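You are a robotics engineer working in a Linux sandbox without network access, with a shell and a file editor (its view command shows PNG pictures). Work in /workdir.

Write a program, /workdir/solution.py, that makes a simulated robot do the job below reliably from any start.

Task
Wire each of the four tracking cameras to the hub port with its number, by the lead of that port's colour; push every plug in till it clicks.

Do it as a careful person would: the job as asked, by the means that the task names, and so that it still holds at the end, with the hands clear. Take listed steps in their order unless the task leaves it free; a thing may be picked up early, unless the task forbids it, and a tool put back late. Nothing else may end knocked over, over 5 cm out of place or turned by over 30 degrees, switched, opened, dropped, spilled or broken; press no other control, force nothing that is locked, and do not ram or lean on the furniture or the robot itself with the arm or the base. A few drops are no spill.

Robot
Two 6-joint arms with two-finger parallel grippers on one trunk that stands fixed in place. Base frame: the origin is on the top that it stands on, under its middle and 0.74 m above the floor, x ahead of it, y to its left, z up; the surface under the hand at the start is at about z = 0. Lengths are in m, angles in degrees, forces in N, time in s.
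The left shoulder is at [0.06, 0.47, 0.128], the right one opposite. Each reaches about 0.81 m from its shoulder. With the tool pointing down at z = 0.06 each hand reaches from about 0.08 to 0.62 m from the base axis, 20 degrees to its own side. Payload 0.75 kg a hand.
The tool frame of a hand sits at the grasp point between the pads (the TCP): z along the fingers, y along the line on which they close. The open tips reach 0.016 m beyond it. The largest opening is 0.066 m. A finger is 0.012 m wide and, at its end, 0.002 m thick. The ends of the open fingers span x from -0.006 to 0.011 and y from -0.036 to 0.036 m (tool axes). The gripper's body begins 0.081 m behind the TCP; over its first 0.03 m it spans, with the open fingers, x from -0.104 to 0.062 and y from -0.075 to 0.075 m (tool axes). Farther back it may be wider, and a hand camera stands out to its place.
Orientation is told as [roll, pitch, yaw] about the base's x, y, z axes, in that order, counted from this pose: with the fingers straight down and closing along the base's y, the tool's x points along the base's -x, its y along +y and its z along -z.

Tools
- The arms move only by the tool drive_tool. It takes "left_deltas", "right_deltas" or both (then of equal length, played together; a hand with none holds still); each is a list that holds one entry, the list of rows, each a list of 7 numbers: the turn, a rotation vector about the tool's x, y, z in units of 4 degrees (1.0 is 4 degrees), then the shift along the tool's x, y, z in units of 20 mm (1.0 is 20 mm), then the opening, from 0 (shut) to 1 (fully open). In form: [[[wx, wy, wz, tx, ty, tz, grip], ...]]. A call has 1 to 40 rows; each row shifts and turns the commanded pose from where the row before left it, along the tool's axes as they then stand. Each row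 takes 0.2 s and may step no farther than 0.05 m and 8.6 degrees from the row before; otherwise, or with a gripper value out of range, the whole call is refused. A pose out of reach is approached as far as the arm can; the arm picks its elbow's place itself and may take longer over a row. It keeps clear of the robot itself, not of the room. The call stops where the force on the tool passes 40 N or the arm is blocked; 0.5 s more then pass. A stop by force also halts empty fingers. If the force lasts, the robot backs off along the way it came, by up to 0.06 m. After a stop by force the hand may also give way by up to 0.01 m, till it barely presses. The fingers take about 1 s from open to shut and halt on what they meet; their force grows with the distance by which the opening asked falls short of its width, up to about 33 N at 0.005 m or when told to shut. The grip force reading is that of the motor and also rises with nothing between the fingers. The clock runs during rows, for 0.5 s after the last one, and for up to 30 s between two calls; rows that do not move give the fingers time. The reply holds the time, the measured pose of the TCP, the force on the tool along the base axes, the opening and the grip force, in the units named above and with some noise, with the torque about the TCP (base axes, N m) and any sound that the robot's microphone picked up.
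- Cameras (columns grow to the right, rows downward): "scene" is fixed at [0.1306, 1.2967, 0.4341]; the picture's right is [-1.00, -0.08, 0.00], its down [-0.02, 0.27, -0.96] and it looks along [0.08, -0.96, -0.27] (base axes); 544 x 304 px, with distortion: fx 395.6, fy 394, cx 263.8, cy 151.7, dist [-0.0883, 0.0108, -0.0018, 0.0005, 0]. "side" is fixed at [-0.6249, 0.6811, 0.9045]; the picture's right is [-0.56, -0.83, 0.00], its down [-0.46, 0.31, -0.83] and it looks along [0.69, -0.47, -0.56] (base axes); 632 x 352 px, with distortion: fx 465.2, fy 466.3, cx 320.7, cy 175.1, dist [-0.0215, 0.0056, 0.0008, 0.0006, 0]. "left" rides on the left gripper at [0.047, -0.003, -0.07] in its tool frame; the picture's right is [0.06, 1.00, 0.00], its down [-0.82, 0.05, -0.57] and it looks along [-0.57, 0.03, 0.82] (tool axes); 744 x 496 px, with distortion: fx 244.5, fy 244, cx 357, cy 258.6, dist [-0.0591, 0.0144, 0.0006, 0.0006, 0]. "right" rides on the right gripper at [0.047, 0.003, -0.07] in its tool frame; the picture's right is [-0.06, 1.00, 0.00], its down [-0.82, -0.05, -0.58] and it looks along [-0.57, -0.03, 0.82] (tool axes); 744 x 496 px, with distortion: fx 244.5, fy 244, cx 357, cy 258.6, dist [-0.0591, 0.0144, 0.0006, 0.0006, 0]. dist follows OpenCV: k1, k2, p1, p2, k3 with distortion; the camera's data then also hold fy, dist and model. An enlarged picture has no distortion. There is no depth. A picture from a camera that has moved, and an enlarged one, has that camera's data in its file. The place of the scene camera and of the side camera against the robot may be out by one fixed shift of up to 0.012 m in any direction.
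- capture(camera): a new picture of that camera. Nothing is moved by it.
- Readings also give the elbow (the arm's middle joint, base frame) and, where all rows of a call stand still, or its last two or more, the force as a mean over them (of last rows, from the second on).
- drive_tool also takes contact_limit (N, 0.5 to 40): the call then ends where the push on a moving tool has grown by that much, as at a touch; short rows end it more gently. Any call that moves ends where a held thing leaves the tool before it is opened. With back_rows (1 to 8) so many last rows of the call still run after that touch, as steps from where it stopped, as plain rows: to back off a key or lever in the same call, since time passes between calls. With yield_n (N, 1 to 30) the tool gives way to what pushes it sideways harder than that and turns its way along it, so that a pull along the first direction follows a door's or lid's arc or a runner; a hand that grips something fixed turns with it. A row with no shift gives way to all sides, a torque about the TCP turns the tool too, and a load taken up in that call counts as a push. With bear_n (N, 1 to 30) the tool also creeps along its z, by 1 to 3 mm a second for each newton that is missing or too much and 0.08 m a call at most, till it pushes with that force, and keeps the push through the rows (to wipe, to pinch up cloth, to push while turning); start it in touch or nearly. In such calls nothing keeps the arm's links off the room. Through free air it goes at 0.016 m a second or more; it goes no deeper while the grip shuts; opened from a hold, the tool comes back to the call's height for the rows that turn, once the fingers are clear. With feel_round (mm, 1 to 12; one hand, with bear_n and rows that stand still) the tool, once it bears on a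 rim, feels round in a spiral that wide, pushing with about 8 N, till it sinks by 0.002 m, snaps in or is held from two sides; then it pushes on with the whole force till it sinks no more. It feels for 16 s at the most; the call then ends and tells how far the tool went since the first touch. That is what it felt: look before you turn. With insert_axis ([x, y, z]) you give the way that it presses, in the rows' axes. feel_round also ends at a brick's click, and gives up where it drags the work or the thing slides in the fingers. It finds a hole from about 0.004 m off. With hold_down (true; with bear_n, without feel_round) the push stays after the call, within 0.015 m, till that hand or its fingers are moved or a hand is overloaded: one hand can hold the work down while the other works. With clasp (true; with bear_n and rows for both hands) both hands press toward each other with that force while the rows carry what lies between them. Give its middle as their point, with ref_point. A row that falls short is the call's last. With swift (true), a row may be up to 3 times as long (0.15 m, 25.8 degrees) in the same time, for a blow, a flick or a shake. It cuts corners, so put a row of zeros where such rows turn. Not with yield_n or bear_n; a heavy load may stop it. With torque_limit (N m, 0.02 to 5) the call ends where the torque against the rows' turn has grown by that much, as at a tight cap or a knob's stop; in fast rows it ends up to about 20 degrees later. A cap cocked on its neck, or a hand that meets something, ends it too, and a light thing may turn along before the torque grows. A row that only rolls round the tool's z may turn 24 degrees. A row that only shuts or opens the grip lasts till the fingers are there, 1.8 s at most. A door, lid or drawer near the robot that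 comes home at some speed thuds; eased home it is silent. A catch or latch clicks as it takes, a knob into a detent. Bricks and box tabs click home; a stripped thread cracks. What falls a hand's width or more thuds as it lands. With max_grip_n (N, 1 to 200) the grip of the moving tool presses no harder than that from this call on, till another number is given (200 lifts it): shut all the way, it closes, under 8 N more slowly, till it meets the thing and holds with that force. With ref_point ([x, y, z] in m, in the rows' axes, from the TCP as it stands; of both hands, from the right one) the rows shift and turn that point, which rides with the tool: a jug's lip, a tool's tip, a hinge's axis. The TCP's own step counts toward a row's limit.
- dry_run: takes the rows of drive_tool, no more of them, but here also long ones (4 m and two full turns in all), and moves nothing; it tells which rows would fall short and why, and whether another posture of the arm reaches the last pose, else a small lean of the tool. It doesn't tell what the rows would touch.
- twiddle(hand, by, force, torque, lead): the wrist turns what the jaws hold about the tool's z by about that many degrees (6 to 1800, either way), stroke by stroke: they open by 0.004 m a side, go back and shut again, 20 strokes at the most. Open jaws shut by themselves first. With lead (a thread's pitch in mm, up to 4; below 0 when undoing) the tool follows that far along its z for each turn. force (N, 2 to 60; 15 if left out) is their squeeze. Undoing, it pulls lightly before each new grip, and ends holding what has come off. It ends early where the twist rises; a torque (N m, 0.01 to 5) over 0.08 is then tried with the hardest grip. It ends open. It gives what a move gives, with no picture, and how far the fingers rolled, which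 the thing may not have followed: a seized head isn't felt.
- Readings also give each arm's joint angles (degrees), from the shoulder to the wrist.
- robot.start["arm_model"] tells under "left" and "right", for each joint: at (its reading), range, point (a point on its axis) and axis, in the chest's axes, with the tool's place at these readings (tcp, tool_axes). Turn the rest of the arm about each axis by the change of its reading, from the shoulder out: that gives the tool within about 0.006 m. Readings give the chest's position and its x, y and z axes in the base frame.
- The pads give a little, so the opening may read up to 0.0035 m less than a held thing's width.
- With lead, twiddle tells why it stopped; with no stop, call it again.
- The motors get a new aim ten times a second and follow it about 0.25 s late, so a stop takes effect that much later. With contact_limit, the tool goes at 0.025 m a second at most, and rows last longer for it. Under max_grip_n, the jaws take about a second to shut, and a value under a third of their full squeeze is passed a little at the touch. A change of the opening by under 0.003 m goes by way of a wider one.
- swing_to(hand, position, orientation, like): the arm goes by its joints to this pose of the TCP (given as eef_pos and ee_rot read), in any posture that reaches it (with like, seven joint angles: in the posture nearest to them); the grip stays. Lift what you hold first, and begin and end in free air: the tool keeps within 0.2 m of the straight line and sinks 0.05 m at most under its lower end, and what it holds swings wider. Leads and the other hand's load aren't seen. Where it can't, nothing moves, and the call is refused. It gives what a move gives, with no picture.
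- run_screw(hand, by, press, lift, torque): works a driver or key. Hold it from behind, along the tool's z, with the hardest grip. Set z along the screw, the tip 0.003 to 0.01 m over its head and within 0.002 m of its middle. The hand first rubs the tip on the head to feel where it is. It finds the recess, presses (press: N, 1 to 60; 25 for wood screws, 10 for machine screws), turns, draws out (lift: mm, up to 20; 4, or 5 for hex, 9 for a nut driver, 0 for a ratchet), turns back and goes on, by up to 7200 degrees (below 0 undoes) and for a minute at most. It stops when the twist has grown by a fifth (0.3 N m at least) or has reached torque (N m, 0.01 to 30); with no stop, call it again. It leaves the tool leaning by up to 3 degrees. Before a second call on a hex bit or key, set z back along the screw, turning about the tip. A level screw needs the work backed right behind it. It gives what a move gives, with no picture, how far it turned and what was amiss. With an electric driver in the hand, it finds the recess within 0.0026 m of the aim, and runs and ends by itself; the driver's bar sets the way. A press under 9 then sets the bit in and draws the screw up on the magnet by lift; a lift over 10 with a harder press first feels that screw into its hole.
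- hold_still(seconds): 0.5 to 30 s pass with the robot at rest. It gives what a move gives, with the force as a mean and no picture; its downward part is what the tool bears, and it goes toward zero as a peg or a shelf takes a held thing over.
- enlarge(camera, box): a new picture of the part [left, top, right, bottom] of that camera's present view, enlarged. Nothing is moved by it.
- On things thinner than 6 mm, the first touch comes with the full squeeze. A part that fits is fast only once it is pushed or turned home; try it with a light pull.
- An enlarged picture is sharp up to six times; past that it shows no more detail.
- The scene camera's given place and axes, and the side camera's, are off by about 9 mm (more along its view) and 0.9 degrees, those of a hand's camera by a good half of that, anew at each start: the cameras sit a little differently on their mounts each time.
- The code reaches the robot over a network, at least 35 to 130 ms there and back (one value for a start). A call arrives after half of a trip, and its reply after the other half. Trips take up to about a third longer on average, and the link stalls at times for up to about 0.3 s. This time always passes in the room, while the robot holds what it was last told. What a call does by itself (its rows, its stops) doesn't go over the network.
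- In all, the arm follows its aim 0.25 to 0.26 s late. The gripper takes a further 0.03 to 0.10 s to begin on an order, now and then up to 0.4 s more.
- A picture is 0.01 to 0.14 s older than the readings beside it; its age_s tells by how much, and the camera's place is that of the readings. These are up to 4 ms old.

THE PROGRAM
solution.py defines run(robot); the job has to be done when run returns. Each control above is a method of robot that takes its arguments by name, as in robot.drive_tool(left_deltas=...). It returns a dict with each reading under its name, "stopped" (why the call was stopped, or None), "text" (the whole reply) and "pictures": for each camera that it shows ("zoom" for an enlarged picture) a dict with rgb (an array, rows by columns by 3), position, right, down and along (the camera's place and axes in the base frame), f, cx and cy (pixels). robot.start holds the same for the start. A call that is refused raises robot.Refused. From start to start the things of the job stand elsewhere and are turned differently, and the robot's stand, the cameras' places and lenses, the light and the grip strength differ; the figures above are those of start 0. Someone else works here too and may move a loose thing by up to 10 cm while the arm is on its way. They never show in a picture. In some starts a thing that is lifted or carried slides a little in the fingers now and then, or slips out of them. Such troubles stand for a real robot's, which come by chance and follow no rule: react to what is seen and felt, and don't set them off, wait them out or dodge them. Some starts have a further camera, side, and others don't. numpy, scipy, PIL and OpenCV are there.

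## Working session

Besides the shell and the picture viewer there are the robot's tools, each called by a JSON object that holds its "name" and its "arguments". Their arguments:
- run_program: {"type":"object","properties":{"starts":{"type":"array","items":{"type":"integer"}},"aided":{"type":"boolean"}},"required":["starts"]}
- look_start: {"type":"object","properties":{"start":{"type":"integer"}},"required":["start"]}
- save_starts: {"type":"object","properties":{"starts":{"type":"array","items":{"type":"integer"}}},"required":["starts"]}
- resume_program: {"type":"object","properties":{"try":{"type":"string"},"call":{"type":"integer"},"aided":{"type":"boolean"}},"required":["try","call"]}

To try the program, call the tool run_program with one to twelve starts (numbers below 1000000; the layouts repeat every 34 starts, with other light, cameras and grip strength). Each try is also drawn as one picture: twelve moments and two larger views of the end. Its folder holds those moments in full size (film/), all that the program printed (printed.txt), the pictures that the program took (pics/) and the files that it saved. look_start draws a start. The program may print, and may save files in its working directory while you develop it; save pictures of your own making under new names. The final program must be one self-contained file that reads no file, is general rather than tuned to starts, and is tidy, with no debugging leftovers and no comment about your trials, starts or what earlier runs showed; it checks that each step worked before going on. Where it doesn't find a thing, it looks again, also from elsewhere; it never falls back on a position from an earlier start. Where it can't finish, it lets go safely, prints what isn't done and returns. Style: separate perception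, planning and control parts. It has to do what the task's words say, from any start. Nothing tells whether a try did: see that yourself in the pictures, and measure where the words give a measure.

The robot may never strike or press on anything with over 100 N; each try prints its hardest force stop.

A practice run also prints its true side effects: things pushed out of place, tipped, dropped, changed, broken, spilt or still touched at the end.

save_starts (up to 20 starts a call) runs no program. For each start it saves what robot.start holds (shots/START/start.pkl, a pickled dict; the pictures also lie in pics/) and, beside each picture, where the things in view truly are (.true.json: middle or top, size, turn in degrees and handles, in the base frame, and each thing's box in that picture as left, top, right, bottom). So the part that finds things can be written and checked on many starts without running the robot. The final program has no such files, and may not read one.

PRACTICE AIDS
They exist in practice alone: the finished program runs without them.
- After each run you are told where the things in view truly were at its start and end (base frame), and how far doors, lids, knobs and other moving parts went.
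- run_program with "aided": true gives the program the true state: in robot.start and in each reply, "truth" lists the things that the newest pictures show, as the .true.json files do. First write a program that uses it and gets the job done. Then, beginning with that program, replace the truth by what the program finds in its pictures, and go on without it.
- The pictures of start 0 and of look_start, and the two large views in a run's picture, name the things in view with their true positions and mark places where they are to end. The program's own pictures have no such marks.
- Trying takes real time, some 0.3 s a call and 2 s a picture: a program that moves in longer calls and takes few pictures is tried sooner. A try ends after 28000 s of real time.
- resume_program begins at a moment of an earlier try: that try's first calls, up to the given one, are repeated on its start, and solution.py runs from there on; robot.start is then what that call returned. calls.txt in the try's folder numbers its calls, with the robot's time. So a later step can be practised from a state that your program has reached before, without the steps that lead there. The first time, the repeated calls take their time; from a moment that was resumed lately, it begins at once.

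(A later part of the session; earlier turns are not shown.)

```bash
cd /workdir && wc -l src/*.py && cat src/h_plan.py
```

```text
    89 src/a_head.py
   149 src/b_view.py
   146 src/c_socket.py
   283 src/d_plug.py
    62 src/e_finger.py
   130 src/f_reach.py
   115 src/g_room.py
   324 src/h_plan.py
   159 src/k_hand.py
   396 src/m_skills.py
   281 src/p_job.py
  2134 total
# ------------------------------------------------------------------------ grasps

HOVER = 0.07            # height over a grasp from which the plug is first looked at
STAND_OFF = 0.055       # from a plug's nose to its socket, where lining up begins
CARRY_GAP = 0.11        # least distance from the rail at which a plug is carried or put down
LEAD_SPAN = 0.56        # how far apart a lead's plugs may be without a pull
RELEASE = BODY[1] + 0.013       # an opening that leaves room round a plug
ENTRY_PITCHES = (25, 31, 19, 37)
STEEPEST_PITCH = 42     # beyond it the hand's camera comes too near the table


class Grasp:
    """A way to hold a lying plug: by its sides (yaw 0 or 180) or end to end (yaw 90 or -90).

    End to end, the fingertips rest on the metal tip and the boot and pinch the top of the body.
    That needs no room beside the plug, and a change of pitch to `release_pitch` rolls it over.
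    A piece of cable is held as a plug is by its sides, with another `width`.
    """

    def __init__(self, yaw, pitch, roll=0.0, release_pitch=None, width=BODY[1]):
        self.yaw, self.pitch, self.roll = yaw, pitch, roll
        self.release_pitch = pitch if release_pitch is None else release_pitch
        self.endwise = abs(yaw) == 90
        self.width = BODY[0] if self.endwise else width
        self.opening = self.width + (0.011 if self.endwise else 0.013)
        self.cost = abs(pitch - 25) / 25 + abs(roll) / 20 + 1.5 * self.endwise

    def tool(self, plug, lift=0.0, shallow=False):
        """The tool's pose at the grasp, or `lift` before it; it leans with a tilted plug."""
        yaw, pitch, roll = heading(plug) + self.yaw, self.pitch, self.roll
        if not self.endwise:
            tilts = np.degrees(np.arcsin(plug[2, :2])) * (1 if self.yaw == 0 else -1)
            raised, rolled = np.where(np.abs(tilts) > (8, 12), tilts, 0)
            pitch = np.clip(pitch + raised, min(pitch, 0), STEEPEST_PITCH)
            roll = np.clip(roll + rolled, -25, 25)
        turn = tool_turn(yaw, pitch, roll)
        tips = np.array([(x, side * (self.opening / 2 + 0.002), 0.0165)
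                         for x in (-0.003, 0.008) for side in (-1, 1)])
        middle = (0.003, 0, 0.0165) if self.endwise else (-0.0005, 0, 0.0135)
        depth = -0.004 if self.endwise else 0.002 if shallow and not roll else 0.006
        down = tool_turn(yaw, 0, roll)[:, 2]
        sink = (np.min((tips - middle) @ turn[2]) + depth) / -down[2]
        way_in = tool_turn(yaw, pitch / 3, roll)[:, 2]
        return pose(plug[:3, 3] - turn @ middle + sink * down - lift * way_in, turn)

    def released(self):
        return Grasp(self.yaw, self.release_pitch)


def resting_height(plug):
    """The height at which a plug is put down: flat on the table, wherever it was taken."""
    return min(plug[2, 3], BODY[2] / 2)


def seated(socket, gap=-TIP[0]):
    """The pose of a plug whose nose is `gap` short of a socket; all the way in by default."""
    return socket @ pose((-gap - NOSE, 0, 0))


def neck(plug):
    """The piece of cable just behind a lying plug's boot."""
    place = apply(plug, (-0.04, 0, 0))
    return pose((*place[:2], np.clip(place[2], CABLE / 2, plug[2, 3])), rot("z", heading(plug)))


class Handover:
    """A way to set upright a plug that its lead's twist keeps on its side.

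    One arm lifts it by the neck and leans over; the other takes it by its sides in the air.
    """

    def __init__(self, giver, lift, taker, grasp):
        self.giver, self.lift, self.taker, self.grasp = giver, lift, taker, grasp
        self.meeting = None

    def upright(self, plug):
        """A lying plug's pose with that side up which faces away from the giver's fingers."""
        flipped = self.lift.tool(neck(plug))[:3, 2] @ plug[:3, 2] < 0
        return plug @ pose(turn=rot("x", 180 * flipped))

    def hold(self, plug):
        """The giver's tool in the frame of the upright plug."""
        return inverse(self.upright(plug)) @ self.lift.tool(neck(plug))

    def spread(self, plug):
        """The angle about the plug's axis from the taker's fingers to the giver's."""
        fingers = self.hold(plug)[:3, 2]
        return float(np.degrees(np.arctan2(fingers[1], -fingers[2])))

    def take(self, plug, lift=0.0):
        return plug @ self.grasp.tool(np.eye(4), lift)


class Planner:
    """Chooses hands, grasps and places to put plugs down."""

    def __init__(self, rail, arms, clear_of_body):
        """`clear_of_body(arm, tools)` asks the robot whether it can go through these poses."""
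        self.rail, self.arms, self.room = rail, arms, Room(rail, arms)
        self.clear_of_body = clear_of_body
        self.entries = {}

    def entering(self, socket, pitches):
        """Those arms and pitches that get a plug into a socket, each with its spare reach."""
        options = []
        for arm, pitch in itertools.product(self.arms, pitches):
            tools = [Grasp(0, pitch).tool(seated(socket.rough, gap))
                     for gap in (-0.02, STAND_OFF + 0.01)]
            if arm.reaches(*tools):
                options.append((arm.spare_reach(tools[0]), arm, pitch))
        return options

    def entry_options(self, socket):
        """The arms and pitches that push a plug into a socket without stretching needlessly."""
        if socket not in self.entries:
            options = (self.entering(socket, ENTRY_PITCHES)
                       or self.entering(socket, [STEEPEST_PITCH]))
            enough = min(0.035, max((spare for spare, _, _ in options), default=0) - 0.008)
            self.entries[socket] = [option[1:] for option in options if option[0] >= enough]
        return self.entries[socket]

    def clearance(self, arm, grasp, plug):
        return min(self.room.clearance(arm.name, grasp.tool(plug, lift), grasp.opening)
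                   for lift in (0, 0.03))

    def feasible(self, arm, grasp, plug, spare=0.0, room=0.014):
        """Whether an arm can make a grasp, with so much reach and room to spare."""
        tool = grasp.tool(plug)
        return (arm.spare_reach(tool) >= spare and self.clearance(arm, grasp, plug) >= room
                and arm.reaches(tool, arm.drawn_in(grasp.tool(plug, HOVER))))

    def allowed(self, arm, grasp, plug, margin=0.008):
        """Whether the robot, which keeps clear of its own body, lets an arm make a grasp."""
        if self.room.body_distance(plug[:3, 3]) > Room.ELBOW_ROOM:
            return True
        nearer = shifted(plug, margin * self.room.toward_body(plug[:3, 3]))
        return self.clear_of_body(arm, [grasp.tool(nearer, lift) for lift in (HOVER, 0.03, -0.005)])

    def direct(self, plug, socket, spare=0.0):
        """The arm and grasp that take a plug straight to its socket, or None."""
        if on_side(plug):
            return None
        options = [(arm, Grasp(0, pitch, roll)) for arm, pitch in self.entry_options(socket)
                   for roll in ((0,) if spare else (0, 9, -9, 17, -17))]
        for arm, grasp in sorted(options, key=lambda option: option[1].cost):
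            tool = grasp.tool(plug)
            if (arm.spare_reach(tool) >= spare and abs(arm.angles(tool)[0]) < 150
                    and self.feasible(arm, grasp, plug, spare, 0.014 + spare / 2)
                    and self.allowed(arm, grasp, plug)):
                return arm, grasp
        return None

    def shift(self, plug, socket, other_end):
        """The arm, grasp and place that bring a plug to where it can be taken directly, or None."""
        if on_side(plug):
            grasps = [Grasp(yaw, pitch, release_pitch=release) for yaw in (90, -90)
                      for pitch, release in ((-15, 42), (40, -17))]
        else:
            grasps = [Grasp(yaw, pitch, roll) for yaw in (0, 180) for pitch in (25, 10, 38, -10)
                      for roll in (0, 15, -15)]
            grasps += [Grasp(yaw, pitch) for yaw in (90, -90) for pitch in (28, 36, 15)]

        def cost(option):
            short = (0.004 if option[1].endwise else 0.016) - self.clearance(*option, plug)
            return option[1].cost + (4 + 300 * short if short > 0 else 0)

        options = [(arm, grasp) for arm in self.arms for grasp in grasps
                   if self.feasible(arm, grasp, plug, room=-0.015 if grasp.endwise else 0.004)]
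        options = (option for option in sorted(options, key=cost) if self.allowed(*option, plug))
        for arm, grasp in itertools.islice(options, 6):
            spot = self.spot(arm, grasp, plug, socket, other_end)
            if spot is not None:
                return arm, grasp, spot
        return None

    def handover(self, plug, socket):
        """A hand-over that ends with the plug in a hand that reaches its socket, or None."""
        plans = []
        for taker, giver in itertools.permutations(self.arms):
            pitches = [pitch for arm, pitch in self.entry_options(socket) if arm is taker]
            for pitch, roll in itertools.product(pitches[:1], (0, 15, -15)):
                plan = Handover(giver, Grasp(0, 35, roll), taker, Grasp(0, pitch))
                if (98 < abs(plan.spread(plug)) < 150
                        and self.feasible(giver, plan.lift, neck(plug))
                        and self.allowed(giver, plan.lift, neck(plug))):
                    plans.append(plan)
        options = []
        for plan in plans:
            spread = plan.spread(plug)
            for x, y, yaw, pitch, share in itertools.product(
                    (0.22, 0.28), (-0.08, 0, 0.08), range(-150, 181, 30), (0, 30), (0.4, 0.5, 0.6)):
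                meeting = pose((x, y, 0.12), rot("ZYX", (yaw, pitch, -share * spread)))
                cost = (abs(wrap(yaw - heading(plug))) / 60 + abs(yaw) / 120 + pitch / 30
                        + 5 * abs(share - 0.5) + 5 * distance(meeting, plug) + plan.lift.cost
                        + abs(abs(spread) - 120) / 20)
                options.append((cost, plan, meeting))
        for _, plan, meeting in sorted(options, key=lambda option: option[0]):
            if self.can_meet([(plan.giver, meeting @ plan.hold(plug)),
                              (plan.taker, plan.take(meeting)),
                              (plan.taker, plan.take(meeting, 1.6 * HOVER))]):
                plan.meeting = meeting
                return plan
        return None

    def can_meet(self, poses):
        """Whether two arms reach their (arm, tool) poses with ease and without crossing."""
        wrists = {arm.name: apply(tool, arm.wrist) for arm, tool in poses}
        if (wrists["left"][1] < wrists["right"][1] - 0.02
                or self.room.body_distance(np.array([*wrists.values()])).min() < 0.16
                or any(arm.spare_reach(tool) < 0.02 for arm, tool in poses)):
            return False
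        postures = (arm.posture(tool) for arm, tool in poses)
        return (all(joints is not None and joints[5] > 35 for joints in postures)
                and all(self.room.clearance(arm.name, tool, RELEASE) > 0.025
                        for arm, tool in poses))

    def pull(self, plug, pieces, clutter, missed):
        """The arm, grasp, piece of cable and step that draw a plug into the open, or None.

        `missed` holds the pieces that were tried in vain before.
        """
        steps = np.array([length * rot("z", yaw)[:, 0] for yaw in range(0, 360, 15)
                          for length in np.arange(0.07, 0.2, 0.02)])
        ends = plug[:3, 3] + steps
        gain = (np.minimum(self.room.openness(ends), 0.01) - 0.1 * np.linalg.norm(steps, axis=1)
                - 0.04 * crowding(ends, np.full(len(ends), heading(plug)), clutter))
        grasps = [Grasp(yaw, pitch, roll, width=CABLE) for roll in (0, 15, -15)
                  for pitch in (10, -10, 25) for yaw in (0, 180)]
        options = []
        for rank, piece in enumerate(pieces):
            if distance(piece, plug) > 0.04:
                crowded, = crowding(piece[None, :3, 3], [heading(piece)], clutter)
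                cost = (0.006 * rank + 0.15 * crowded
                        + 0.1 * sum(distance(piece, other) < 0.035 for other in missed))
                options += [(cost + 0.005 * abs(grasp.roll), piece, grasp) for grasp in grasps]
        for _, piece, grasp in sorted(options, key=lambda option: option[0]):
            merit = gain + np.minimum(self.room.openness(piece[:3, 3] + steps), 0)
            drawing = unit(steps) @ unit((piece - plug)[:3, 3]) > 0.4
            for arm in self.arms:
                if (self.feasible(arm, grasp, piece, room=0.025)
                        and self.allowed(arm, grasp, piece, 0.015)):
                    for step in steps[drawing][np.argsort(-merit[drawing])]:
                        if self.feasible(arm, grasp, shifted(piece, step)):
                            return arm, grasp, piece, step
        return None

    def spot(self, arm, grasp, plug, socket, other_end, around=None, clutter=()):
        """The best place to put down a plug taken from `plug`; near `around`, if that is given.

        A stiff lead swings its plug back. So one that has been put down before is now put
        elsewhere, and turned farther toward the rail.
        """
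        if around is None:
            x, y, yaw = np.meshgrid(np.arange(0.12, 0.45, 0.02), np.arange(-0.5, 0.5, 0.02),
                                    heading(plug) * np.array([1, 0.67, 0.33, 0]))
        else:
            steps = np.arange(-0.048, 0.0481, 0.008)
            x, y, yaw = np.meshgrid(around[0, 3] + steps, around[1, 3] + steps, heading(around))
        places = np.c_[x.ravel(), y.ravel(), np.full(x.size, resting_height(plug))]
        yaw = yaw.ravel()
        way = np.linalg.norm(places - (plug if around is None else around)[:3, 3], axis=1)
        cost = way + 0.0005 * np.abs(yaw - heading(plug)) + 0.2 * crowding(places, yaw, clutter)
        if around is None:
            cost += 2 * on_side(plug) * np.abs(places[:, 1])
            for earlier in socket.spots:
                cost += 0.001 * np.abs(yaw) + np.maximum(
                    0.08 - np.linalg.norm(places - earlier[:3, 3], axis=1), 0)
        if other_end is not None:
            cost += 5 * np.maximum(np.linalg.norm(places - other_end, axis=1) - LEAD_SPAN + 0.04, 0)
        free = (self.room.openness(places) > 0) & ((way > 0.05) | (around is not None))
        taken_at, release = arm.angles(grasp.tool(plug))[0], grasp.released()
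        for i in np.flatnonzero(free)[np.argsort(cost[free])]:
            spot = pose(places[i], rot("z", yaw[i]))
            tool = release.tool(spot)
            if (arm.spare_reach(tool) > 0.01 and abs(arm.angles(tool)[0] - taken_at) < 135
                    and self.direct(spot, socket, 0.035 if around is None else 0.02)
                    and self.feasible(arm, release, spot)):
                return spot
        return None

    def next_task(self, plugs, most_tries):
        """The socket to fill next, its plug and where that lead's other end is; or None.

        What is begun is finished. Plugs near the rail go first, while no plug that is in hangs over
        them, and a plug waits for a lead across it that is yet to be moved. A lead is stiff, so of
        its two ends the one goes first whose move shoves the other one less.
        """
        tasks = []
        for colour in COLOURS:
            sockets = self.rail.of(colour)
            empty = [s for s in sockets if not s.filled]
            loose = sorted((p for p in plugs if p.colour == colour), key=lambda p: -p.score)
            loose = sorted(loose[:len(empty)], key=lambda p: p.pose[1, 3])
            if len(loose) == 1:
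                empty = [min(empty, key=lambda s: distance(s.rough, loose[0].pose))]
            for socket, plug in zip(empty, loose):
                ends = ([p.pose for p in loose if p is not plug]
                        + [s.rough for s in sockets if s.filled])
                shove = (distance(ends[0], plug.pose) - distance(ends[0], socket.rough)
                         if len(loose) == 2 else 0)
                place = plug.pose[:3, 3]
                waits = (plug.hidden
                         or any(not s.filled for c in plug.covers for s in self.rail.of(c))
                         or any(self.rail.gap(p.pose[:3, 3]) < min(0.09, self.rail.gap(place))
                                and abs((p.pose - socket.rough)[1, 3]) < 0.08 for p in plugs))
                cost = (min(self.rail.gap(place), self.room.body_distance(place) - 0.06, 0.15)
                        + 0.25 * max(shove, 0) + 0.3 * waits
                        - 0.15 * (socket.tries > 0) + 0.05 * max(socket.tries - 4, 0))
                if socket.tries < most_tries:
                    tasks.append((cost, socket, plug, ends[0][:3, 3] if ends else None))
        return min(tasks, key=lambda task: task[0])[1:] if tasks else None


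def crowding(places, yaws, clutter):
    """How much other leads would be in the way of a plug at each place, from 0 to 1."""
    if not len(clutter):
        return np.zeros(len(places))
    off = (clutter[None, ::2] - places[:, None])[..., :2]
    cos, sin = np.cos(np.radians(yaws))[:, None], np.sin(np.radians(yaws))[:, None]
    along, across = cos * off[..., 0] + sin * off[..., 1], cos * off[..., 1] - sin * off[..., 0]
    nearest = np.hypot(np.maximum(np.abs(along) - 0.02, 0), across).min(axis=1)
    return np.clip((0.03 - nearest) / 0.02, 0, 1)
```

```bash
cd /workdir && cat src/m_skills.py
```

```text
# ------------------------------------------------------------------------ looking for things

def look_down(hand, room, x, y):
    """A picture from above of the table round a place, or of as near it as the hand gets."""
    place = np.array([x, y, 0.22])
    out = (place - hand.arm.shoulder)[:2]
    if np.linalg.norm(out) < 0.2:
        yaw = np.degrees(np.arctan2(out[1], out[0]))
    else:
        yaw = 0.5 * np.degrees(np.arctan2(out[1], x + 0.2))
    ahead, past = rot("z", yaw)[:, 0], -0.04
    while room.body_distance(place + past * ahead) < 0.2:
        past += 0.01
    pitch = max(np.degrees(np.arctan2(0.05 - past, 0.29)) - 5, -22)
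    hand.travel(pose(place + past * ahead, tool_turn(yaw, pitch)))
    return hand.look()


def map_round(view, place, half_size):
    """The table round a lying plug's place."""
    return TableMap(view, pose(place - BODY[2] / 2 * UP), (half_size, half_size))


def loose_plugs(table, rail, colours):
    """The plugs that lie on a map, without those that are plugged in.

    A find at the rail counts for less, as a camera's housing may pass for a plug.
    """
    plugs, eye = [], table.view.eye
    for colour in colours:
        taken = [seated(s.rough)[:3, 3] - eye for s in rail.of(colour) if s.filled]
        for score, place in table.plugs(colour):
            sight = unit(place[:3, 3] - eye)
            gap = rail.gap(place[:3, 3])
            if (gap > (-0.025 if score > 0.82 else 0.02)
                    and all(np.linalg.norm(np.cross(sight, way)) > 0.035 for way in taken)):
                plugs.append(Plug(colour, place, score - 0.15 * (gap < 0.02)))
    return plugs


def hidden_plugs(table, room, colours):
    """Where leads on a map run up to an arm's foot, which may hide their plugs."""
    plugs = []
    for colour in colours:
        places = table.lead(colour)
        places = places[room.foot_distance(places) < 0.135]
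        if len(places) > 20:
            nearest = places[np.argmin(room.foot_distance(places))]
            plugs.append(Plug(colour, pose((*nearest[:2], BODY[2] / 2)), 0.3, hidden=True))
    return plugs


def sight_plug(view, rail, plug, radius):
    """Bring a plug up to date from a close picture; False if that doesn't show it."""
    finds = loose_plugs(map_round(view, plug.pose[:3, 3], radius), rail, [plug.colour])
    for find in sorted(finds, key=lambda find: 2 * distance(find.pose, plug.pose) - find.score):
        fitted, seen = measure_lying(view, plug.colour, find.pose, on_side(plug.pose))
        if seen > 0.4 and fitted[2, 3] > -0.016:
            plug.pose, plug.score = fitted, 1 + seen
            plug.covers = leads_across(view, plug.colour, fitted, 0.022)
            plug.crowded = lead_beside(view, plug.colour, fitted)
            return True
    return False


def sight_piece(view, colour, piece):
    """The piece of cable that a close picture shows nearest to where one was seen, or None."""
    table = TableMap(view, shifted(piece, -CABLE / 2 * UP), (0.045, 0.045))
    found = min(table.pieces(colour), key=lambda other: distance(other, piece), default=None)
    if found is not None and found[:3, 0] @ piece[:3, 0] < 0:
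        found = found @ pose(turn=rot("z", 180))
    return found


def seen_empty(view, colour, place, slack):
    """The pose of an empty socket that a picture shows within `slack` of a pose, or None."""
    faces = [place @ pose((x, 0, 0)) for x in np.arange(-slack, slack + 0.001, 0.01)]
    finds = find_sockets(view, faces, slack + 0.03, slack + 0.02, [colour])
    return finds[0][1] if finds else None


def sight_socket(hand, socket, pitch):
    """Measure a socket from where the hand will line a plug up with it; False if it isn't seen."""
    hand.grip = 1.0
    for gap, lift in ((0.04, 0.025), (0.08, 0.045)):
        hand.travel(shifted(Grasp(0, pitch).tool(seated(socket.rough, gap)), lift * UP))
        found = seen_empty(hand.look(), socket.colour, socket.rough, 0.03)
        if found is not None:
            fitted, seen = fit_socket(hand.look(found[:3, 3], 250), socket.colour, found,
                                      [0.01] * 3 + [5] * 3)
            socket.close[hand.name] = fitted if seen.mean() > 0.6 else found
            return True
    return False


# ------------------------------------------------------------------------ taking and putting down

def descend(hand, grasp, place, past, shallow=False):
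    """Bring the open fingers down round a plug or a cable; False if they don't get there.

    They go `past` the grasp, unless they touch something before.
    """
    for lift in (0.018, 0.009):
        goal = grasp.tool(place, lift, shallow)
        free = hand.move(goal, step=0.01, rest=0)
        if free and np.linalg.norm((hand.tool - goal)[:2, 3]) > 0.003:
            free = hand.move(grasp.tool(place, lift - 0.002, shallow), rest=0)
        if not free:
            return False
    if distance(hand.tool, goal) > 0.009:
        return False
    hand.lower(grasp.tool(place, -past, shallow))
    return True


def close_in(hand, rail, plug, grasp):
    """Bring the open fingers round a plug from the hover; False if that fails."""
    first = plug.pose
    for _ in range(2):
        hand.move(grasp.tool(plug.pose, 0.028))
        before = plug.pose
        if (not sight_plug(hand.look(plug.pose[:3, 3], 420), rail, plug, 0.045)
                or distance(first, plug.pose) > 0.03 or on_side(first) != on_side(plug.pose)):
            break
        if distance(before, plug.pose) < 0.012:
            return descend(hand, grasp, plug.pose, 0.005 if grasp.endwise else 0.002, plug.crowded)
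    return False


def grip_plug(hand, plug, grasp):
    """Shut the fingers and lift; False if they don't hold the plug."""
    hand.set_opening(0)
    narrow = not grasp.endwise and hand.opening < grasp.width - PAD_GIVE
    if narrow and hand.opening > BODY[2] - 0.003:
        plug.pose = pose(plug.pose[:3, 3], rot("z", heading(plug.pose)) @ rot("x", 90))
    if narrow or not -0.005 < hand.opening - grasp.width < 0.0015:
        hand.set_opening(grasp.opening)
    hand.back_away(0.04)
    return hand.holds()


def lift_alone(hand, plug, grasp):
    """Check that no other lead has come up with a plug; if one has, put both back."""
    taken_at = grasp.tool(plug.pose, 0, plug.crowded)
    plug.covers = leads_across(hand.look(), plug.colour,
                               hand.tool @ inverse(taken_at) @ plug.pose, 0.01)
    if plug.covers:
        set_down(hand, taken_at)
    return not plug.covers


def set_down(hand, tool):
    """Lower what the hand holds from above a pose until it rests, and let go."""
    for lift in (0.02, 0.012):
        hand.move(shifted(tool, lift * UP), step=0.02, rest=0)
    hand.lower(shifted(tool, -0.002 * UP))
    hand.set_opening(hand.opening + 0.013)
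    hand.back_away()


def grip_cable(hand, grasp, piece):
    """Shut the fingers on a piece of cable from just above it; False, and clear, if that fails."""
    for past in (0.006, 0.01):
        if not descend(hand, grasp, piece, past):
            break
        if grasp.roll:
            # Fingers that lean sideways get nearer the table once they are almost shut.
            hand.set_opening(CABLE + 0.005)
            hand.lower(shifted(hand.tool, -0.005 * UP))
        hand.set_opening(0)
        if 0.001 < hand.opening < CABLE + 0.003:
            return True
        hand.set_opening(grasp.opening)
    hand.back_away()
    return False


def catch_lead(hand, colour, piece, grasp):
    """Take hold of a lead by a piece of its cable; False if that fails."""
    hand.grip = grasp.opening / FULL_OPENING
    for lift in (HOVER, 0.028):
        hand.travel(grasp.tool(piece, lift))
        piece = sight_piece(hand.look(), colour, piece)
        if piece is None:
            return False
    return grip_cable(hand, grasp, piece)


def draw_lead(hand, step):
    """Draw the lead that the hand holds along by a step and let go; returns the step made."""
    start = hand.tool
    hand.move(shifted(start, 0.02 * UP), shifted(start, step + 0.02 * UP), step=0.015)
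    made = (hand.tool - start)[:3, 3] * (1, 1, 0)
    set_down(hand, pose(start[:3, 3] + made + 0.004 * UP, hand.tool[:3, :3]))
    return made


def take_hanging(hand, colour, plan, plug):
    """Take a plug by its sides where it hangs, near the given pose; False if that fails."""
    hand.grip = plan.grasp.opening / FULL_OPENING
    if not (hand.sweep(plan.take(plug, 1.6 * HOVER)) and hand.move(plan.take(plug, HOVER))):
        return False
    for lift, width in ((0.03, 600), (0.018, 420)):
        plug = measure_hanging(hand.look(plug[:3, 3], width), colour, plug)
        if plug is None or not hand.move(plan.take(plug, lift), step=0.015):
            return False
    for lift in (0.012, 0.006, 0.002, 0):
        hand.move(plan.take(plug, lift), step=0.01, rest=0)
    hand.set_opening(0)
    return -PAD_GIVE < hand.opening - BODY[1] < 0.003


def hand_over(giver, taker, rail, plug, plan):
    """Pass a plug on its side to the taker; False, with the plug put back, if that fails."""
    planned_spread = plan.spread(plug.pose)
    giver.grip = plan.lift.opening / FULL_OPENING
    for lift, radius in ((HOVER, 0.13), (0.028, 0.045)):
        giver.travel(plan.lift.tool(neck(plug.pose), lift))
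        before = plug.pose
        if not sight_plug(giver.look(), rail, plug, radius) or distance(before, plug.pose) > 0.03:
            return False
    if (plan.spread(plug.pose) * planned_spread < 0
            or not grip_cable(giver, plan.lift, neck(plug.pose))):
        return False
    taken_at = giver.tool
    hold = inverse(plan.upright(plug.pose)) @ taken_at
    giver.move(shifted(taken_at, 0.08 * UP), step=0.025)
    giver.sweep(plan.meeting @ hold)
    giver.move(plan.meeting @ hold)
    passed = take_hanging(taker, plug.colour, plan, giver.tool @ inverse(hold))
    leaving = giver if passed else taker
    leaving.set_opening(RELEASE)
    leaving.move(leaving.tool @ pose((0, 0, -0.07)), step=0.02, rest=0)
    leaving.park()
    if passed:
        taker.sweep(taker.arm.drawn_in(pose(taker.tool[:3, 3], tool_turn(0, plan.grasp.pitch))))
    else:
        giver.sweep(shifted(taken_at, 0.08 * UP))
        set_down(giver, taken_at)
    return passed


# ------------------------------------------------------------------------ plugging in


class Entry:
    """The way of a held plug into its socket.

    The readings turn what the camera sees by some degrees. So the plug is lined up with the socket
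    as that is seen, but moved level and square to the rail.
    """

    # Where the nose aims on each try, left of and above the socket's middle.
    AIMS = ((0, 0.0005), (0, 0.0015), (0, -0.0005), (0, 0.001))

    def __init__(self, hand, socket, held):
        self.hand, self.colour = hand, socket.colour
        self.held = self.meant_hold = held
        self.seen = socket.close[hand.name]
        self.mouth = self.seen[:3, 3]
        self.level = socket.rough[:3, :3]
        self.way = self.level[:, 0]

    def nose(self):
        return apply(self.hand.tool @ self.held, (NOSE, 0, 0))

    def offset(self):
        """How far the nose is in, left of and above the socket's middle."""
        return (self.nose() - self.mouth) @ self.level

    def tool(self, gap, aim=(0, 0)):
        """The tool's pose that puts the nose `gap` before the socket."""
        nose = pose(self.mouth + self.level @ (-gap, *aim), self.seen[:3, :3])
        return nose @ inverse(self.held @ pose((NOSE, 0, 0)))

    def look_from(self, gap, drop=0.0):
        self.hand.move(self.tool(gap, (0, -drop)), step=0.01)
        return self.hand.look(apply(self.hand.tool @ self.held, (0.012, 0, 0)), 300)

    def sight_mouth(self, view):
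        tool = self.hand.tool
        socket = measure_socket(view, self.colour, self.seen,
                                hidden_by_hand(view, tool, tool @ self.held))
        if socket is not None:
            self.seen = pose(socket[:3, 3], self.seen[:3, :3])
            self.mouth = self.nose() - self.level @ apply(inverse(self.seen), self.nose())

    def stand_off_drop(self):
        """How far below the socket the plug has to be for their outlines not to touch."""
        sight = BODY / 2 - apply(inverse(self.meant_hold), self.hand.mount[:3, 3])
        passing = BODY[2] / 2 + sight[2] / sight[0] * (TIP[0] + STAND_OFF)
        return np.clip(passing + FRAME_OUTER[1] / 2 + 0.009, 0, 0.016)

    def sight_hold(self):
        """Measure how the plug is held; False if the pictures don't show that."""
        drop, known = self.stand_off_drop(), False
        for _ in range(3):
            view = self.look_from(STAND_OFF, drop)
            plug = measure_held(view, self.colour, self.hand.tool @ self.meant_hold)
            known = plug is not None
            if known:
                self.held = inverse(self.hand.tool) @ plug
            self.sight_mouth(view)
            if known and self.offset()[2] < 0.005 - drop:
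                break
        return known

    def well_held(self):
        """Whether the plug is held firmly, and goes home before the fingers meet the socket."""
        ahead = apply(inverse(self.held), gripper_points(self.hand.opening))
        return ((inverse(self.meant_hold) @ self.held)[0, 3] < 0.007
                and ahead[ahead[:, 2] < 0.08, 0].max() < BODY[0] / 2 - 0.002
                and self.hand.arm.spare_reach(self.tool(-TIP[0])) > -0.012)

    def line_up(self):
        """Come from the stand-off to near the socket; False if the plug is badly held."""
        if not (self.hand.holds() and self.sight_hold() and self.well_held()):
            return False
        for gap in (0.032, 0.016):
            self.sight_mouth(self.look_from(gap))
        return self.hand.holds()

    def enter(self, aim):
        """Ease the nose into the socket's middle; False if it meets the rim instead."""
        for gap in (0.011, 0.008, 0.006, 0.005, 0.004, 0.0035):
            self.hand.move(self.tool(gap, aim), step=0.01, rest=0)
            if gap < 0.007 and np.linalg.norm(self.offset()[1:] - aim) < 0.0009:
                break
        for depth in (-0.002, 0.001, 0.004, 0.007):
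            self.hand.move(self.tool(-depth, aim), step=0.004, rest=0)
        return self.offset()[0] > 0.0025

    def push_home(self):
        """Push the plug in until it clicks; False if it doesn't."""
        clicks = self.hand.clicks
        for force in (16, 22):
            self.hand.bear(self.way, force, 2, feel_round=3)
            depth, left, _ = self.offset()
            if self.hand.clicks > clicks or not 0.5 < depth / TIP[0] < 1.3 or abs(left) > 0.006:
                break
        return self.hand.clicks > clicks

    def home_grip(self):
        """The tool's pose for holding the plug by its middle once it is home."""
        return self.tool(-TIP[0]) @ self.held @ inverse(self.meant_hold)

    def withdraw(self):
        for gap in (0.004, 0.012, 0.025, STAND_OFF):
            self.hand.move(self.tool(gap), step=0.008, rest=0)


def plug_in(hand, rail, socket, grasp):
    """Carry a held plug to its socket and push it home; if that fails, it stays in the hand."""
    entry = Entry(hand, socket, inverse(Grasp(0, grasp.pitch).tool(np.eye(4))))
    if not hand.carry(entry.tool(STAND_OFF, (0, -entry.stand_off_drop())), rail):
        return False
    for aim in Entry.AIMS:
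        if not entry.line_up():
            break
        if entry.enter(aim) and entry.push_home():
            socket.pushed_by, socket.pushed_at = hand.name, entry.home_grip()
            socket.close[hand.name] = entry.seen
            hand.set_opening(RELEASE)
            hand.back_away()
            return seen_empty(hand.look(), socket.colour, entry.seen, 0.01) is None
        entry.withdraw()
    return False


def sight_seat(hand, socket):
    """How far a plug stands out of its socket, seen from above; None if that isn't seen."""
    yaw, pitch, _ = tool_angles(socket.pushed_at)
    seen = socket.close[hand.name]
    hand.grip = 1.0
    hand.travel(pose(socket.pushed_at[:3, 3] + (-0.008, 0, 0.06), tool_turn(yaw, pitch - 13)))
    return measure_seat(hand.look(seen[:3, 3], 200), socket.colour, seen)


def push_again(hand, socket):
    """Take hold of a plug in its socket and push it once more; False if none is there."""
    way = socket.rough[:3, 0]
    tool = shifted(socket.pushed_at, -0.003 * way)
    away = unit(UP - tool[:3, 2])
    hand.grip = RELEASE / FULL_OPENING
    hand.travel(shifted(tool, 0.05 * away))
    for lift in (0.025, 0.012, 0.005, 0):
        hand.move(shifted(tool, lift * away), step=0.01, rest=0)
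    hand.set_opening(0)
    there = hand.holds()
    if hand.opening > BODY[1] - 0.003:
        hand.bear(way, min(16 + 3 * socket.pushes, 22), 2, feel_round=2)
    hand.set_opening(RELEASE)
    hand.back_away()
    return there
```

```bash
cd /workdir && cat src/p_job.py
```

```text
# ======================================================================== job

MOST_TRIES = 40         # of taking or moving a plug, for each socket
MOST_FUMBLES = 4        # vain tries in a row at taking a plug, before it is moved by its lead
MOST_PULLS = 5          # at a lead, before its plug is taken even with another lead across it
MOST_SEARCHES = 15
MOST_ROUNDS = 6         # of wiring and checking
SEATED_GAP = 0.0016     # the most that a plug which is home is seen to stand out
VIEW_SHIFTS = ((0, 0), (-0.07, 0.05), (-0.07, -0.05), (0, 0.08), (-0.12, 0), (0, -0.08))


class Job:
    def __init__(self, robot):
        self.robot = robot
        self.hands = {name: Hand(robot, name) for name in HANDS}
        self.rail = self.planner = None
        self.plugs, self.set_aside, self.loose = [], [], []

    def use(self, name):
        """A hand, with the other one out of its way."""
        for hand in self.hands.values():
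            if hand.name != name:
                hand.park()
        return self.hands[name]

    def get_ready(self):
        """Bring both arms into their working posture and find how their cameras sit."""
        for hand in self.hands.values():
            hand.swing(pose((0.13, 0.3 * hand.side, 0.26), tool_turn(0, 0)))
        for hand in self.hands.values():
            for x, y, pitch in ((0.13, 0.3, 0), (0.17, 0.24, -10), (0.2, 0.3, -15)):
                hand.move(pose((x, y * hand.side, 0.26), tool_turn(0, pitch)))
                if hand.calibrate(hand.look()):
                    break

    def scan_rail(self, hand, x, y):
        """The camera's place and the empty sockets that it sees, looking ahead from a place."""
        least = 0.17 if abs(y) < 0.3 else 0.26
        hand.travel(pose((max(x, least), y, 0.17), tool_turn(0, 36)))
        view = hand.look()
        faces = [pose((face, view.eye[1], 0.036), rot("z", yaw)) for yaw in (-7, 7)
                 for face in view.eye[0] + np.arange(0.1, 0.42, 0.02)]
        return view.eye, find_sockets(view, faces, 0.42, 0.05)

    def find_rail(self):
        """Look along the rail until both sockets of every colour are known."""
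        pictures, blind = [], itertools.cycle((0.19, 0.32, 0.26, 0.38))
        for y in (0.22, 0.36, 0.08, 0.46, 0.28, 0.14, 0.0):
            for name, hand in self.hands.items():
                x = self.rail.face_x(y * hand.side) - 0.14 if self.rail else next(blind)
                eye, finds = self.scan_rail(hand if y == 0.22 else self.use(name), x, y * hand.side)
                if finds:
                    pictures.append((eye, finds))
                    self.rail = Rail(pictures)
            if self.rail and len(self.rail.sockets) == 2 * len(COLOURS):
                break
        if self.rail:
            self.planner = Planner(self.rail, [hand.arm for hand in self.hands.values()],
                                   lambda arm, tools: self.use(arm.name).could_go(tools))

    def missing(self):
        """The colours of which fewer plugs have been seen clearly than sockets are empty."""
        return [colour for colour in COLOURS
                if sum(p.colour == colour and p.score > 0.82 for p in self.plugs)
                < sum(not s.filled for s in self.rail.of(colour))]

    def note(self, plugs):
        """Add plugs to those known; of two sightings of one plug the clearer is kept."""
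        known, self.plugs = self.plugs + plugs, []
        for plug in sorted(known, key=lambda plug: -plug.score):
            if all(distance(p.pose, plug.pose) > 0.06
                   for p in self.plugs if p.colour == plug.colour):
                self.plugs.append(plug)

    def look_for_plugs(self, hand, x, y):
        room, missing = self.planner.room, self.missing()
        table = map_round(look_down(hand, room, x, y), np.array([x, y, BODY[2] / 2]), 0.28)
        self.note(loose_plugs(table, self.rail, missing) + hidden_plugs(table, room, missing))

    def search(self, offset):
        """Look over the table strip by strip until no plug is missing.

        Plugs that were set aside count again, as unclear finds.
        """
        self.note([plug for plug in self.set_aside if not plug.hidden])
        self.set_aside = []
        for y, first in ((0.3, 0.1), (0.08, 0.1), (0.5, 0.18)):
            for name, hand in self.hands.items():
                last = self.rail.face_x(y * hand.side) - 0.07
                for x in np.linspace(last, first, int(np.ceil(abs(last - first) / 0.14)) + 1):
                    if self.missing():
                        self.look_for_plugs(self.use(name), x + offset, (y - offset) * hand.side)

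    def take(self, hand, socket, plug, grasp, room):
        """Take a plug as planned; False if it has to be planned anew."""
        planned_for, was_covered = plug.pose, bool(plug.covers)
        careful = socket.pulls < MOST_PULLS
        hand.grip = grasp.opening / FULL_OPENING
        hand.travel(grasp.tool(plug.pose, HOVER))
        socket.fumbles += 1
        if not sight_plug(hand.look(), self.rail, plug, 0.13):
            self.plugs.remove(plug)
            self.look_for_plugs(hand, *planned_for[:2, 3])
            return False
        if plug.covers and careful:
            socket.fumbles = MOST_FUMBLES * was_covered
            return False
        if (distance(planned_for, plug.pose) > 0.045 or on_side(plug.pose) != on_side(planned_for)
                or abs(wrap(heading(plug.pose) - heading(planned_for))) > 25
                or not self.planner.feasible(hand.arm, grasp, plug.pose, room=room)
                or not self.planner.allowed(hand.arm, grasp, plug.pose, 0.003)):
            return False
        if not (close_in(hand, self.rail, plug, grasp) and grip_plug(hand, plug, grasp)):
            return False
        alone = not careful or lift_alone(hand, plug, grasp)
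        socket.fumbles = 0 if alone else MOST_FUMBLES
        return alone

    def put_down(self, hand, plug, grasp, spot, socket, other_end):
        """Carry a plug to a place and set it down where no other lead lies."""
        release = grasp.released()
        spot = pose((*spot[:2, 3], resting_height(plug.pose)), spot[:3, :3])
        if hand.carry(release.tool(spot, 0.055), self.rail):
            clutter = map_round(hand.look(), spot[:3, 3], 0.1).clutter(plug.colour)
            free = self.planner.spot(hand.arm, grasp, plug.pose, socket, other_end, spot, clutter)
            spot = spot if free is None else free
            hand.move(release.tool(spot, 0.04), rest=0)
            plug.pose, plug.covers = spot, []
        else:
            plug.pose = pose((*hand.tool[:2, 3], spot[2, 3]), spot[:3, :3])
        if hand.holds():
            set_down(hand, release.tool(plug.pose))

    def pull_out(self, socket, plug):
        """Draw a plug that can't be taken where it lies into the open by its lead.

        The plug has to be found anew afterwards, unless the hand merely missed the lead.
        """
        socket.fumbles, socket.pulls = 0, socket.pulls + 1
        place = np.r_[plug.pose[:2, 3], np.clip(plug.pose[2, 3], 0, BODY[2] / 2)]
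        hand = self.use("left" if place[1] > 0 else "right")
        x, y = place[:2] + VIEW_SHIFTS[(socket.pulls - 1) % len(VIEW_SHIFTS)]
        table = map_round(look_down(hand, self.planner.room, x, y), place, 0.25)
        plan = self.planner.pull(plug.pose, table.pieces_behind(plug.colour, plug.pose),
                                 table.clutter(plug.colour), socket.missed)
        self.plugs.remove(plug)
        if plan is None:
            self.set_aside.append(Plug(plug.colour, plug.pose, min(plug.score, 0.5), plug.hidden))
            return
        arm, grasp, piece, step = plan
        hand = self.use(arm.name)
        if catch_lead(hand, plug.colour, piece, grasp):
            self.look_for_plugs(hand, *(place + draw_lead(hand, step))[:2])
        else:
            socket.missed.append(piece)
            self.note([] if plug.hidden else [plug])

    def move_plug(self, socket, plug, other_end):
        """Bring a plug to where it can be taken straight to its socket."""
        plan = self.planner.shift(plug.pose, socket, other_end)
        if plan is None:
            self.pull_out(socket, plug)
            return
        arm, grasp, spot = plan
        hand = self.use(arm.name)
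        room = min(self.planner.clearance(arm, grasp, plug.pose) - 0.012, 0.006)
        if self.take(hand, socket, plug, grasp, room):
            self.put_down(hand, plug, grasp, spot, socket, other_end)
            socket.spots.append(spot)

    def deliver(self, hand, socket, plug, grasp, other_end):
        """Plug in what a hand holds, or else put it down before its socket."""
        socket.filled = plug_in(hand, self.rail, socket, grasp)
        if hand.holds():
            spot = seated(socket.level(hand.name), CARRY_GAP)
            self.put_down(hand, plug, grasp, spot, socket, other_end)
        else:
            self.plugs.remove(plug)

    def knows(self, arm, socket, pitch):
        """Whether a hand has measured a socket; if not, it does so now."""
        if arm.name in socket.close:
            return True
        socket.tries -= sight_socket(self.use(arm.name), socket, pitch)
        return False

    def pass_on(self, socket, plug, plan, other_end):
        """Set a plug upright by a hand-over and plug it in."""
        socket.fumbles += 1
        giver, taker = self.use(plan.giver.name), self.hands[plan.taker.name]
        if hand_over(giver, taker, self.rail, plug, plan):
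            socket.fumbles = 0
            self.deliver(taker, socket, plug, plan.grasp, other_end)

    def work_on(self, socket, plug, other_end):
        """One step toward filling a socket: measure it, move its plug within reach, or plug in."""
        socket.tries += 1
        for other in self.rail.sockets:
            other.secured = False
        fresh = socket.fumbles < MOST_FUMBLES - 1
        if plug.hidden or socket.fumbles >= MOST_FUMBLES:
            self.pull_out(socket, plug)
        elif fresh and on_side(plug.pose) and (plan := self.planner.handover(plug.pose, socket)):
            if self.knows(plan.taker, socket, plan.grasp.pitch):
                self.pass_on(socket, plug, plan, other_end)
        elif fresh and (plan := self.planner.direct(plug.pose, socket)):
            arm, grasp = plan
            hand = self.use(arm.name)
            if self.knows(arm, socket, grasp.pitch) and self.take(hand, socket, plug, grasp, 0.008):
                self.deliver(hand, socket, plug, grasp, other_end)
        else:
            self.move_plug(socket, plug, other_end)

    def wire(self):
        """Work until every socket is filled or has had its tries."""
        searches = 0
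        while any(not s.filled and s.tries < MOST_TRIES for s in self.rail.sockets):
            task = self.planner.next_task(self.plugs, MOST_TRIES)
            if task is not None:
                try:
                    self.work_on(*task)
                except self.robot.Refused:
                    self.let_go()
            elif searches < MOST_SEARCHES:
                self.search((0, 0.04, -0.03)[searches % 3])
                searches += 1
            else:
                return

    def doubtful(self):
        """The sockets whose plugs are not seen to be home, nor have just been pushed again."""
        sockets = []
        for socket in sorted(self.rail.sockets, key=lambda s: (s.pushed_by or "", s.rough[1, 3])):
            if socket.filled:
                gap = sight_seat(self.use(socket.pushed_by), socket)
                if not (socket.secured if gap is None else gap < SEATED_GAP):
                    sockets.append(socket)
        return sockets

    def secure(self, socket):
        """Push a plug once more, or note that it has come out."""
        socket.filled = socket.secured = push_again(self.use(socket.pushed_by), socket)
        socket.pushes += 1

    def do(self):
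        self.get_ready()
        self.find_rail()
        for _ in range(MOST_ROUNDS if self.rail else 0):
            self.wire()
            self.loose = self.doubtful()
            if not self.loose:
                break
            for socket in self.loose:
                self.secure(socket)

    def let_go(self):
        """Put down whatever the hands hold and take them clear."""
        for hand in self.hands.values():
            if hand.holds():
                set_down(hand, shifted(hand.tool, (0.012 - hand.tool[2, 3]) * UP))
            hand.grip = 1.0
            hand.park()

    def report(self):
        """Tell what is not done."""
        for colour in COLOURS:
            filled = sum(s.filled for s in self.rail.of(colour)) if self.rail else 0
            if filled < 2:
                print(f"Not done: the {colour} lead has {filled} of its 2 plugs in.")
        for socket in self.loose:
            print(f"Not sure: a {socket.colour} plug was not seen to be all the way in.")


def run(robot):
    job = Job(robot)
    try:
        job.do()
    except robot.Refused as refusal:
        print("Stopped, as the robot refused a call:", refusal)
    job.let_go()
    job.report()
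```

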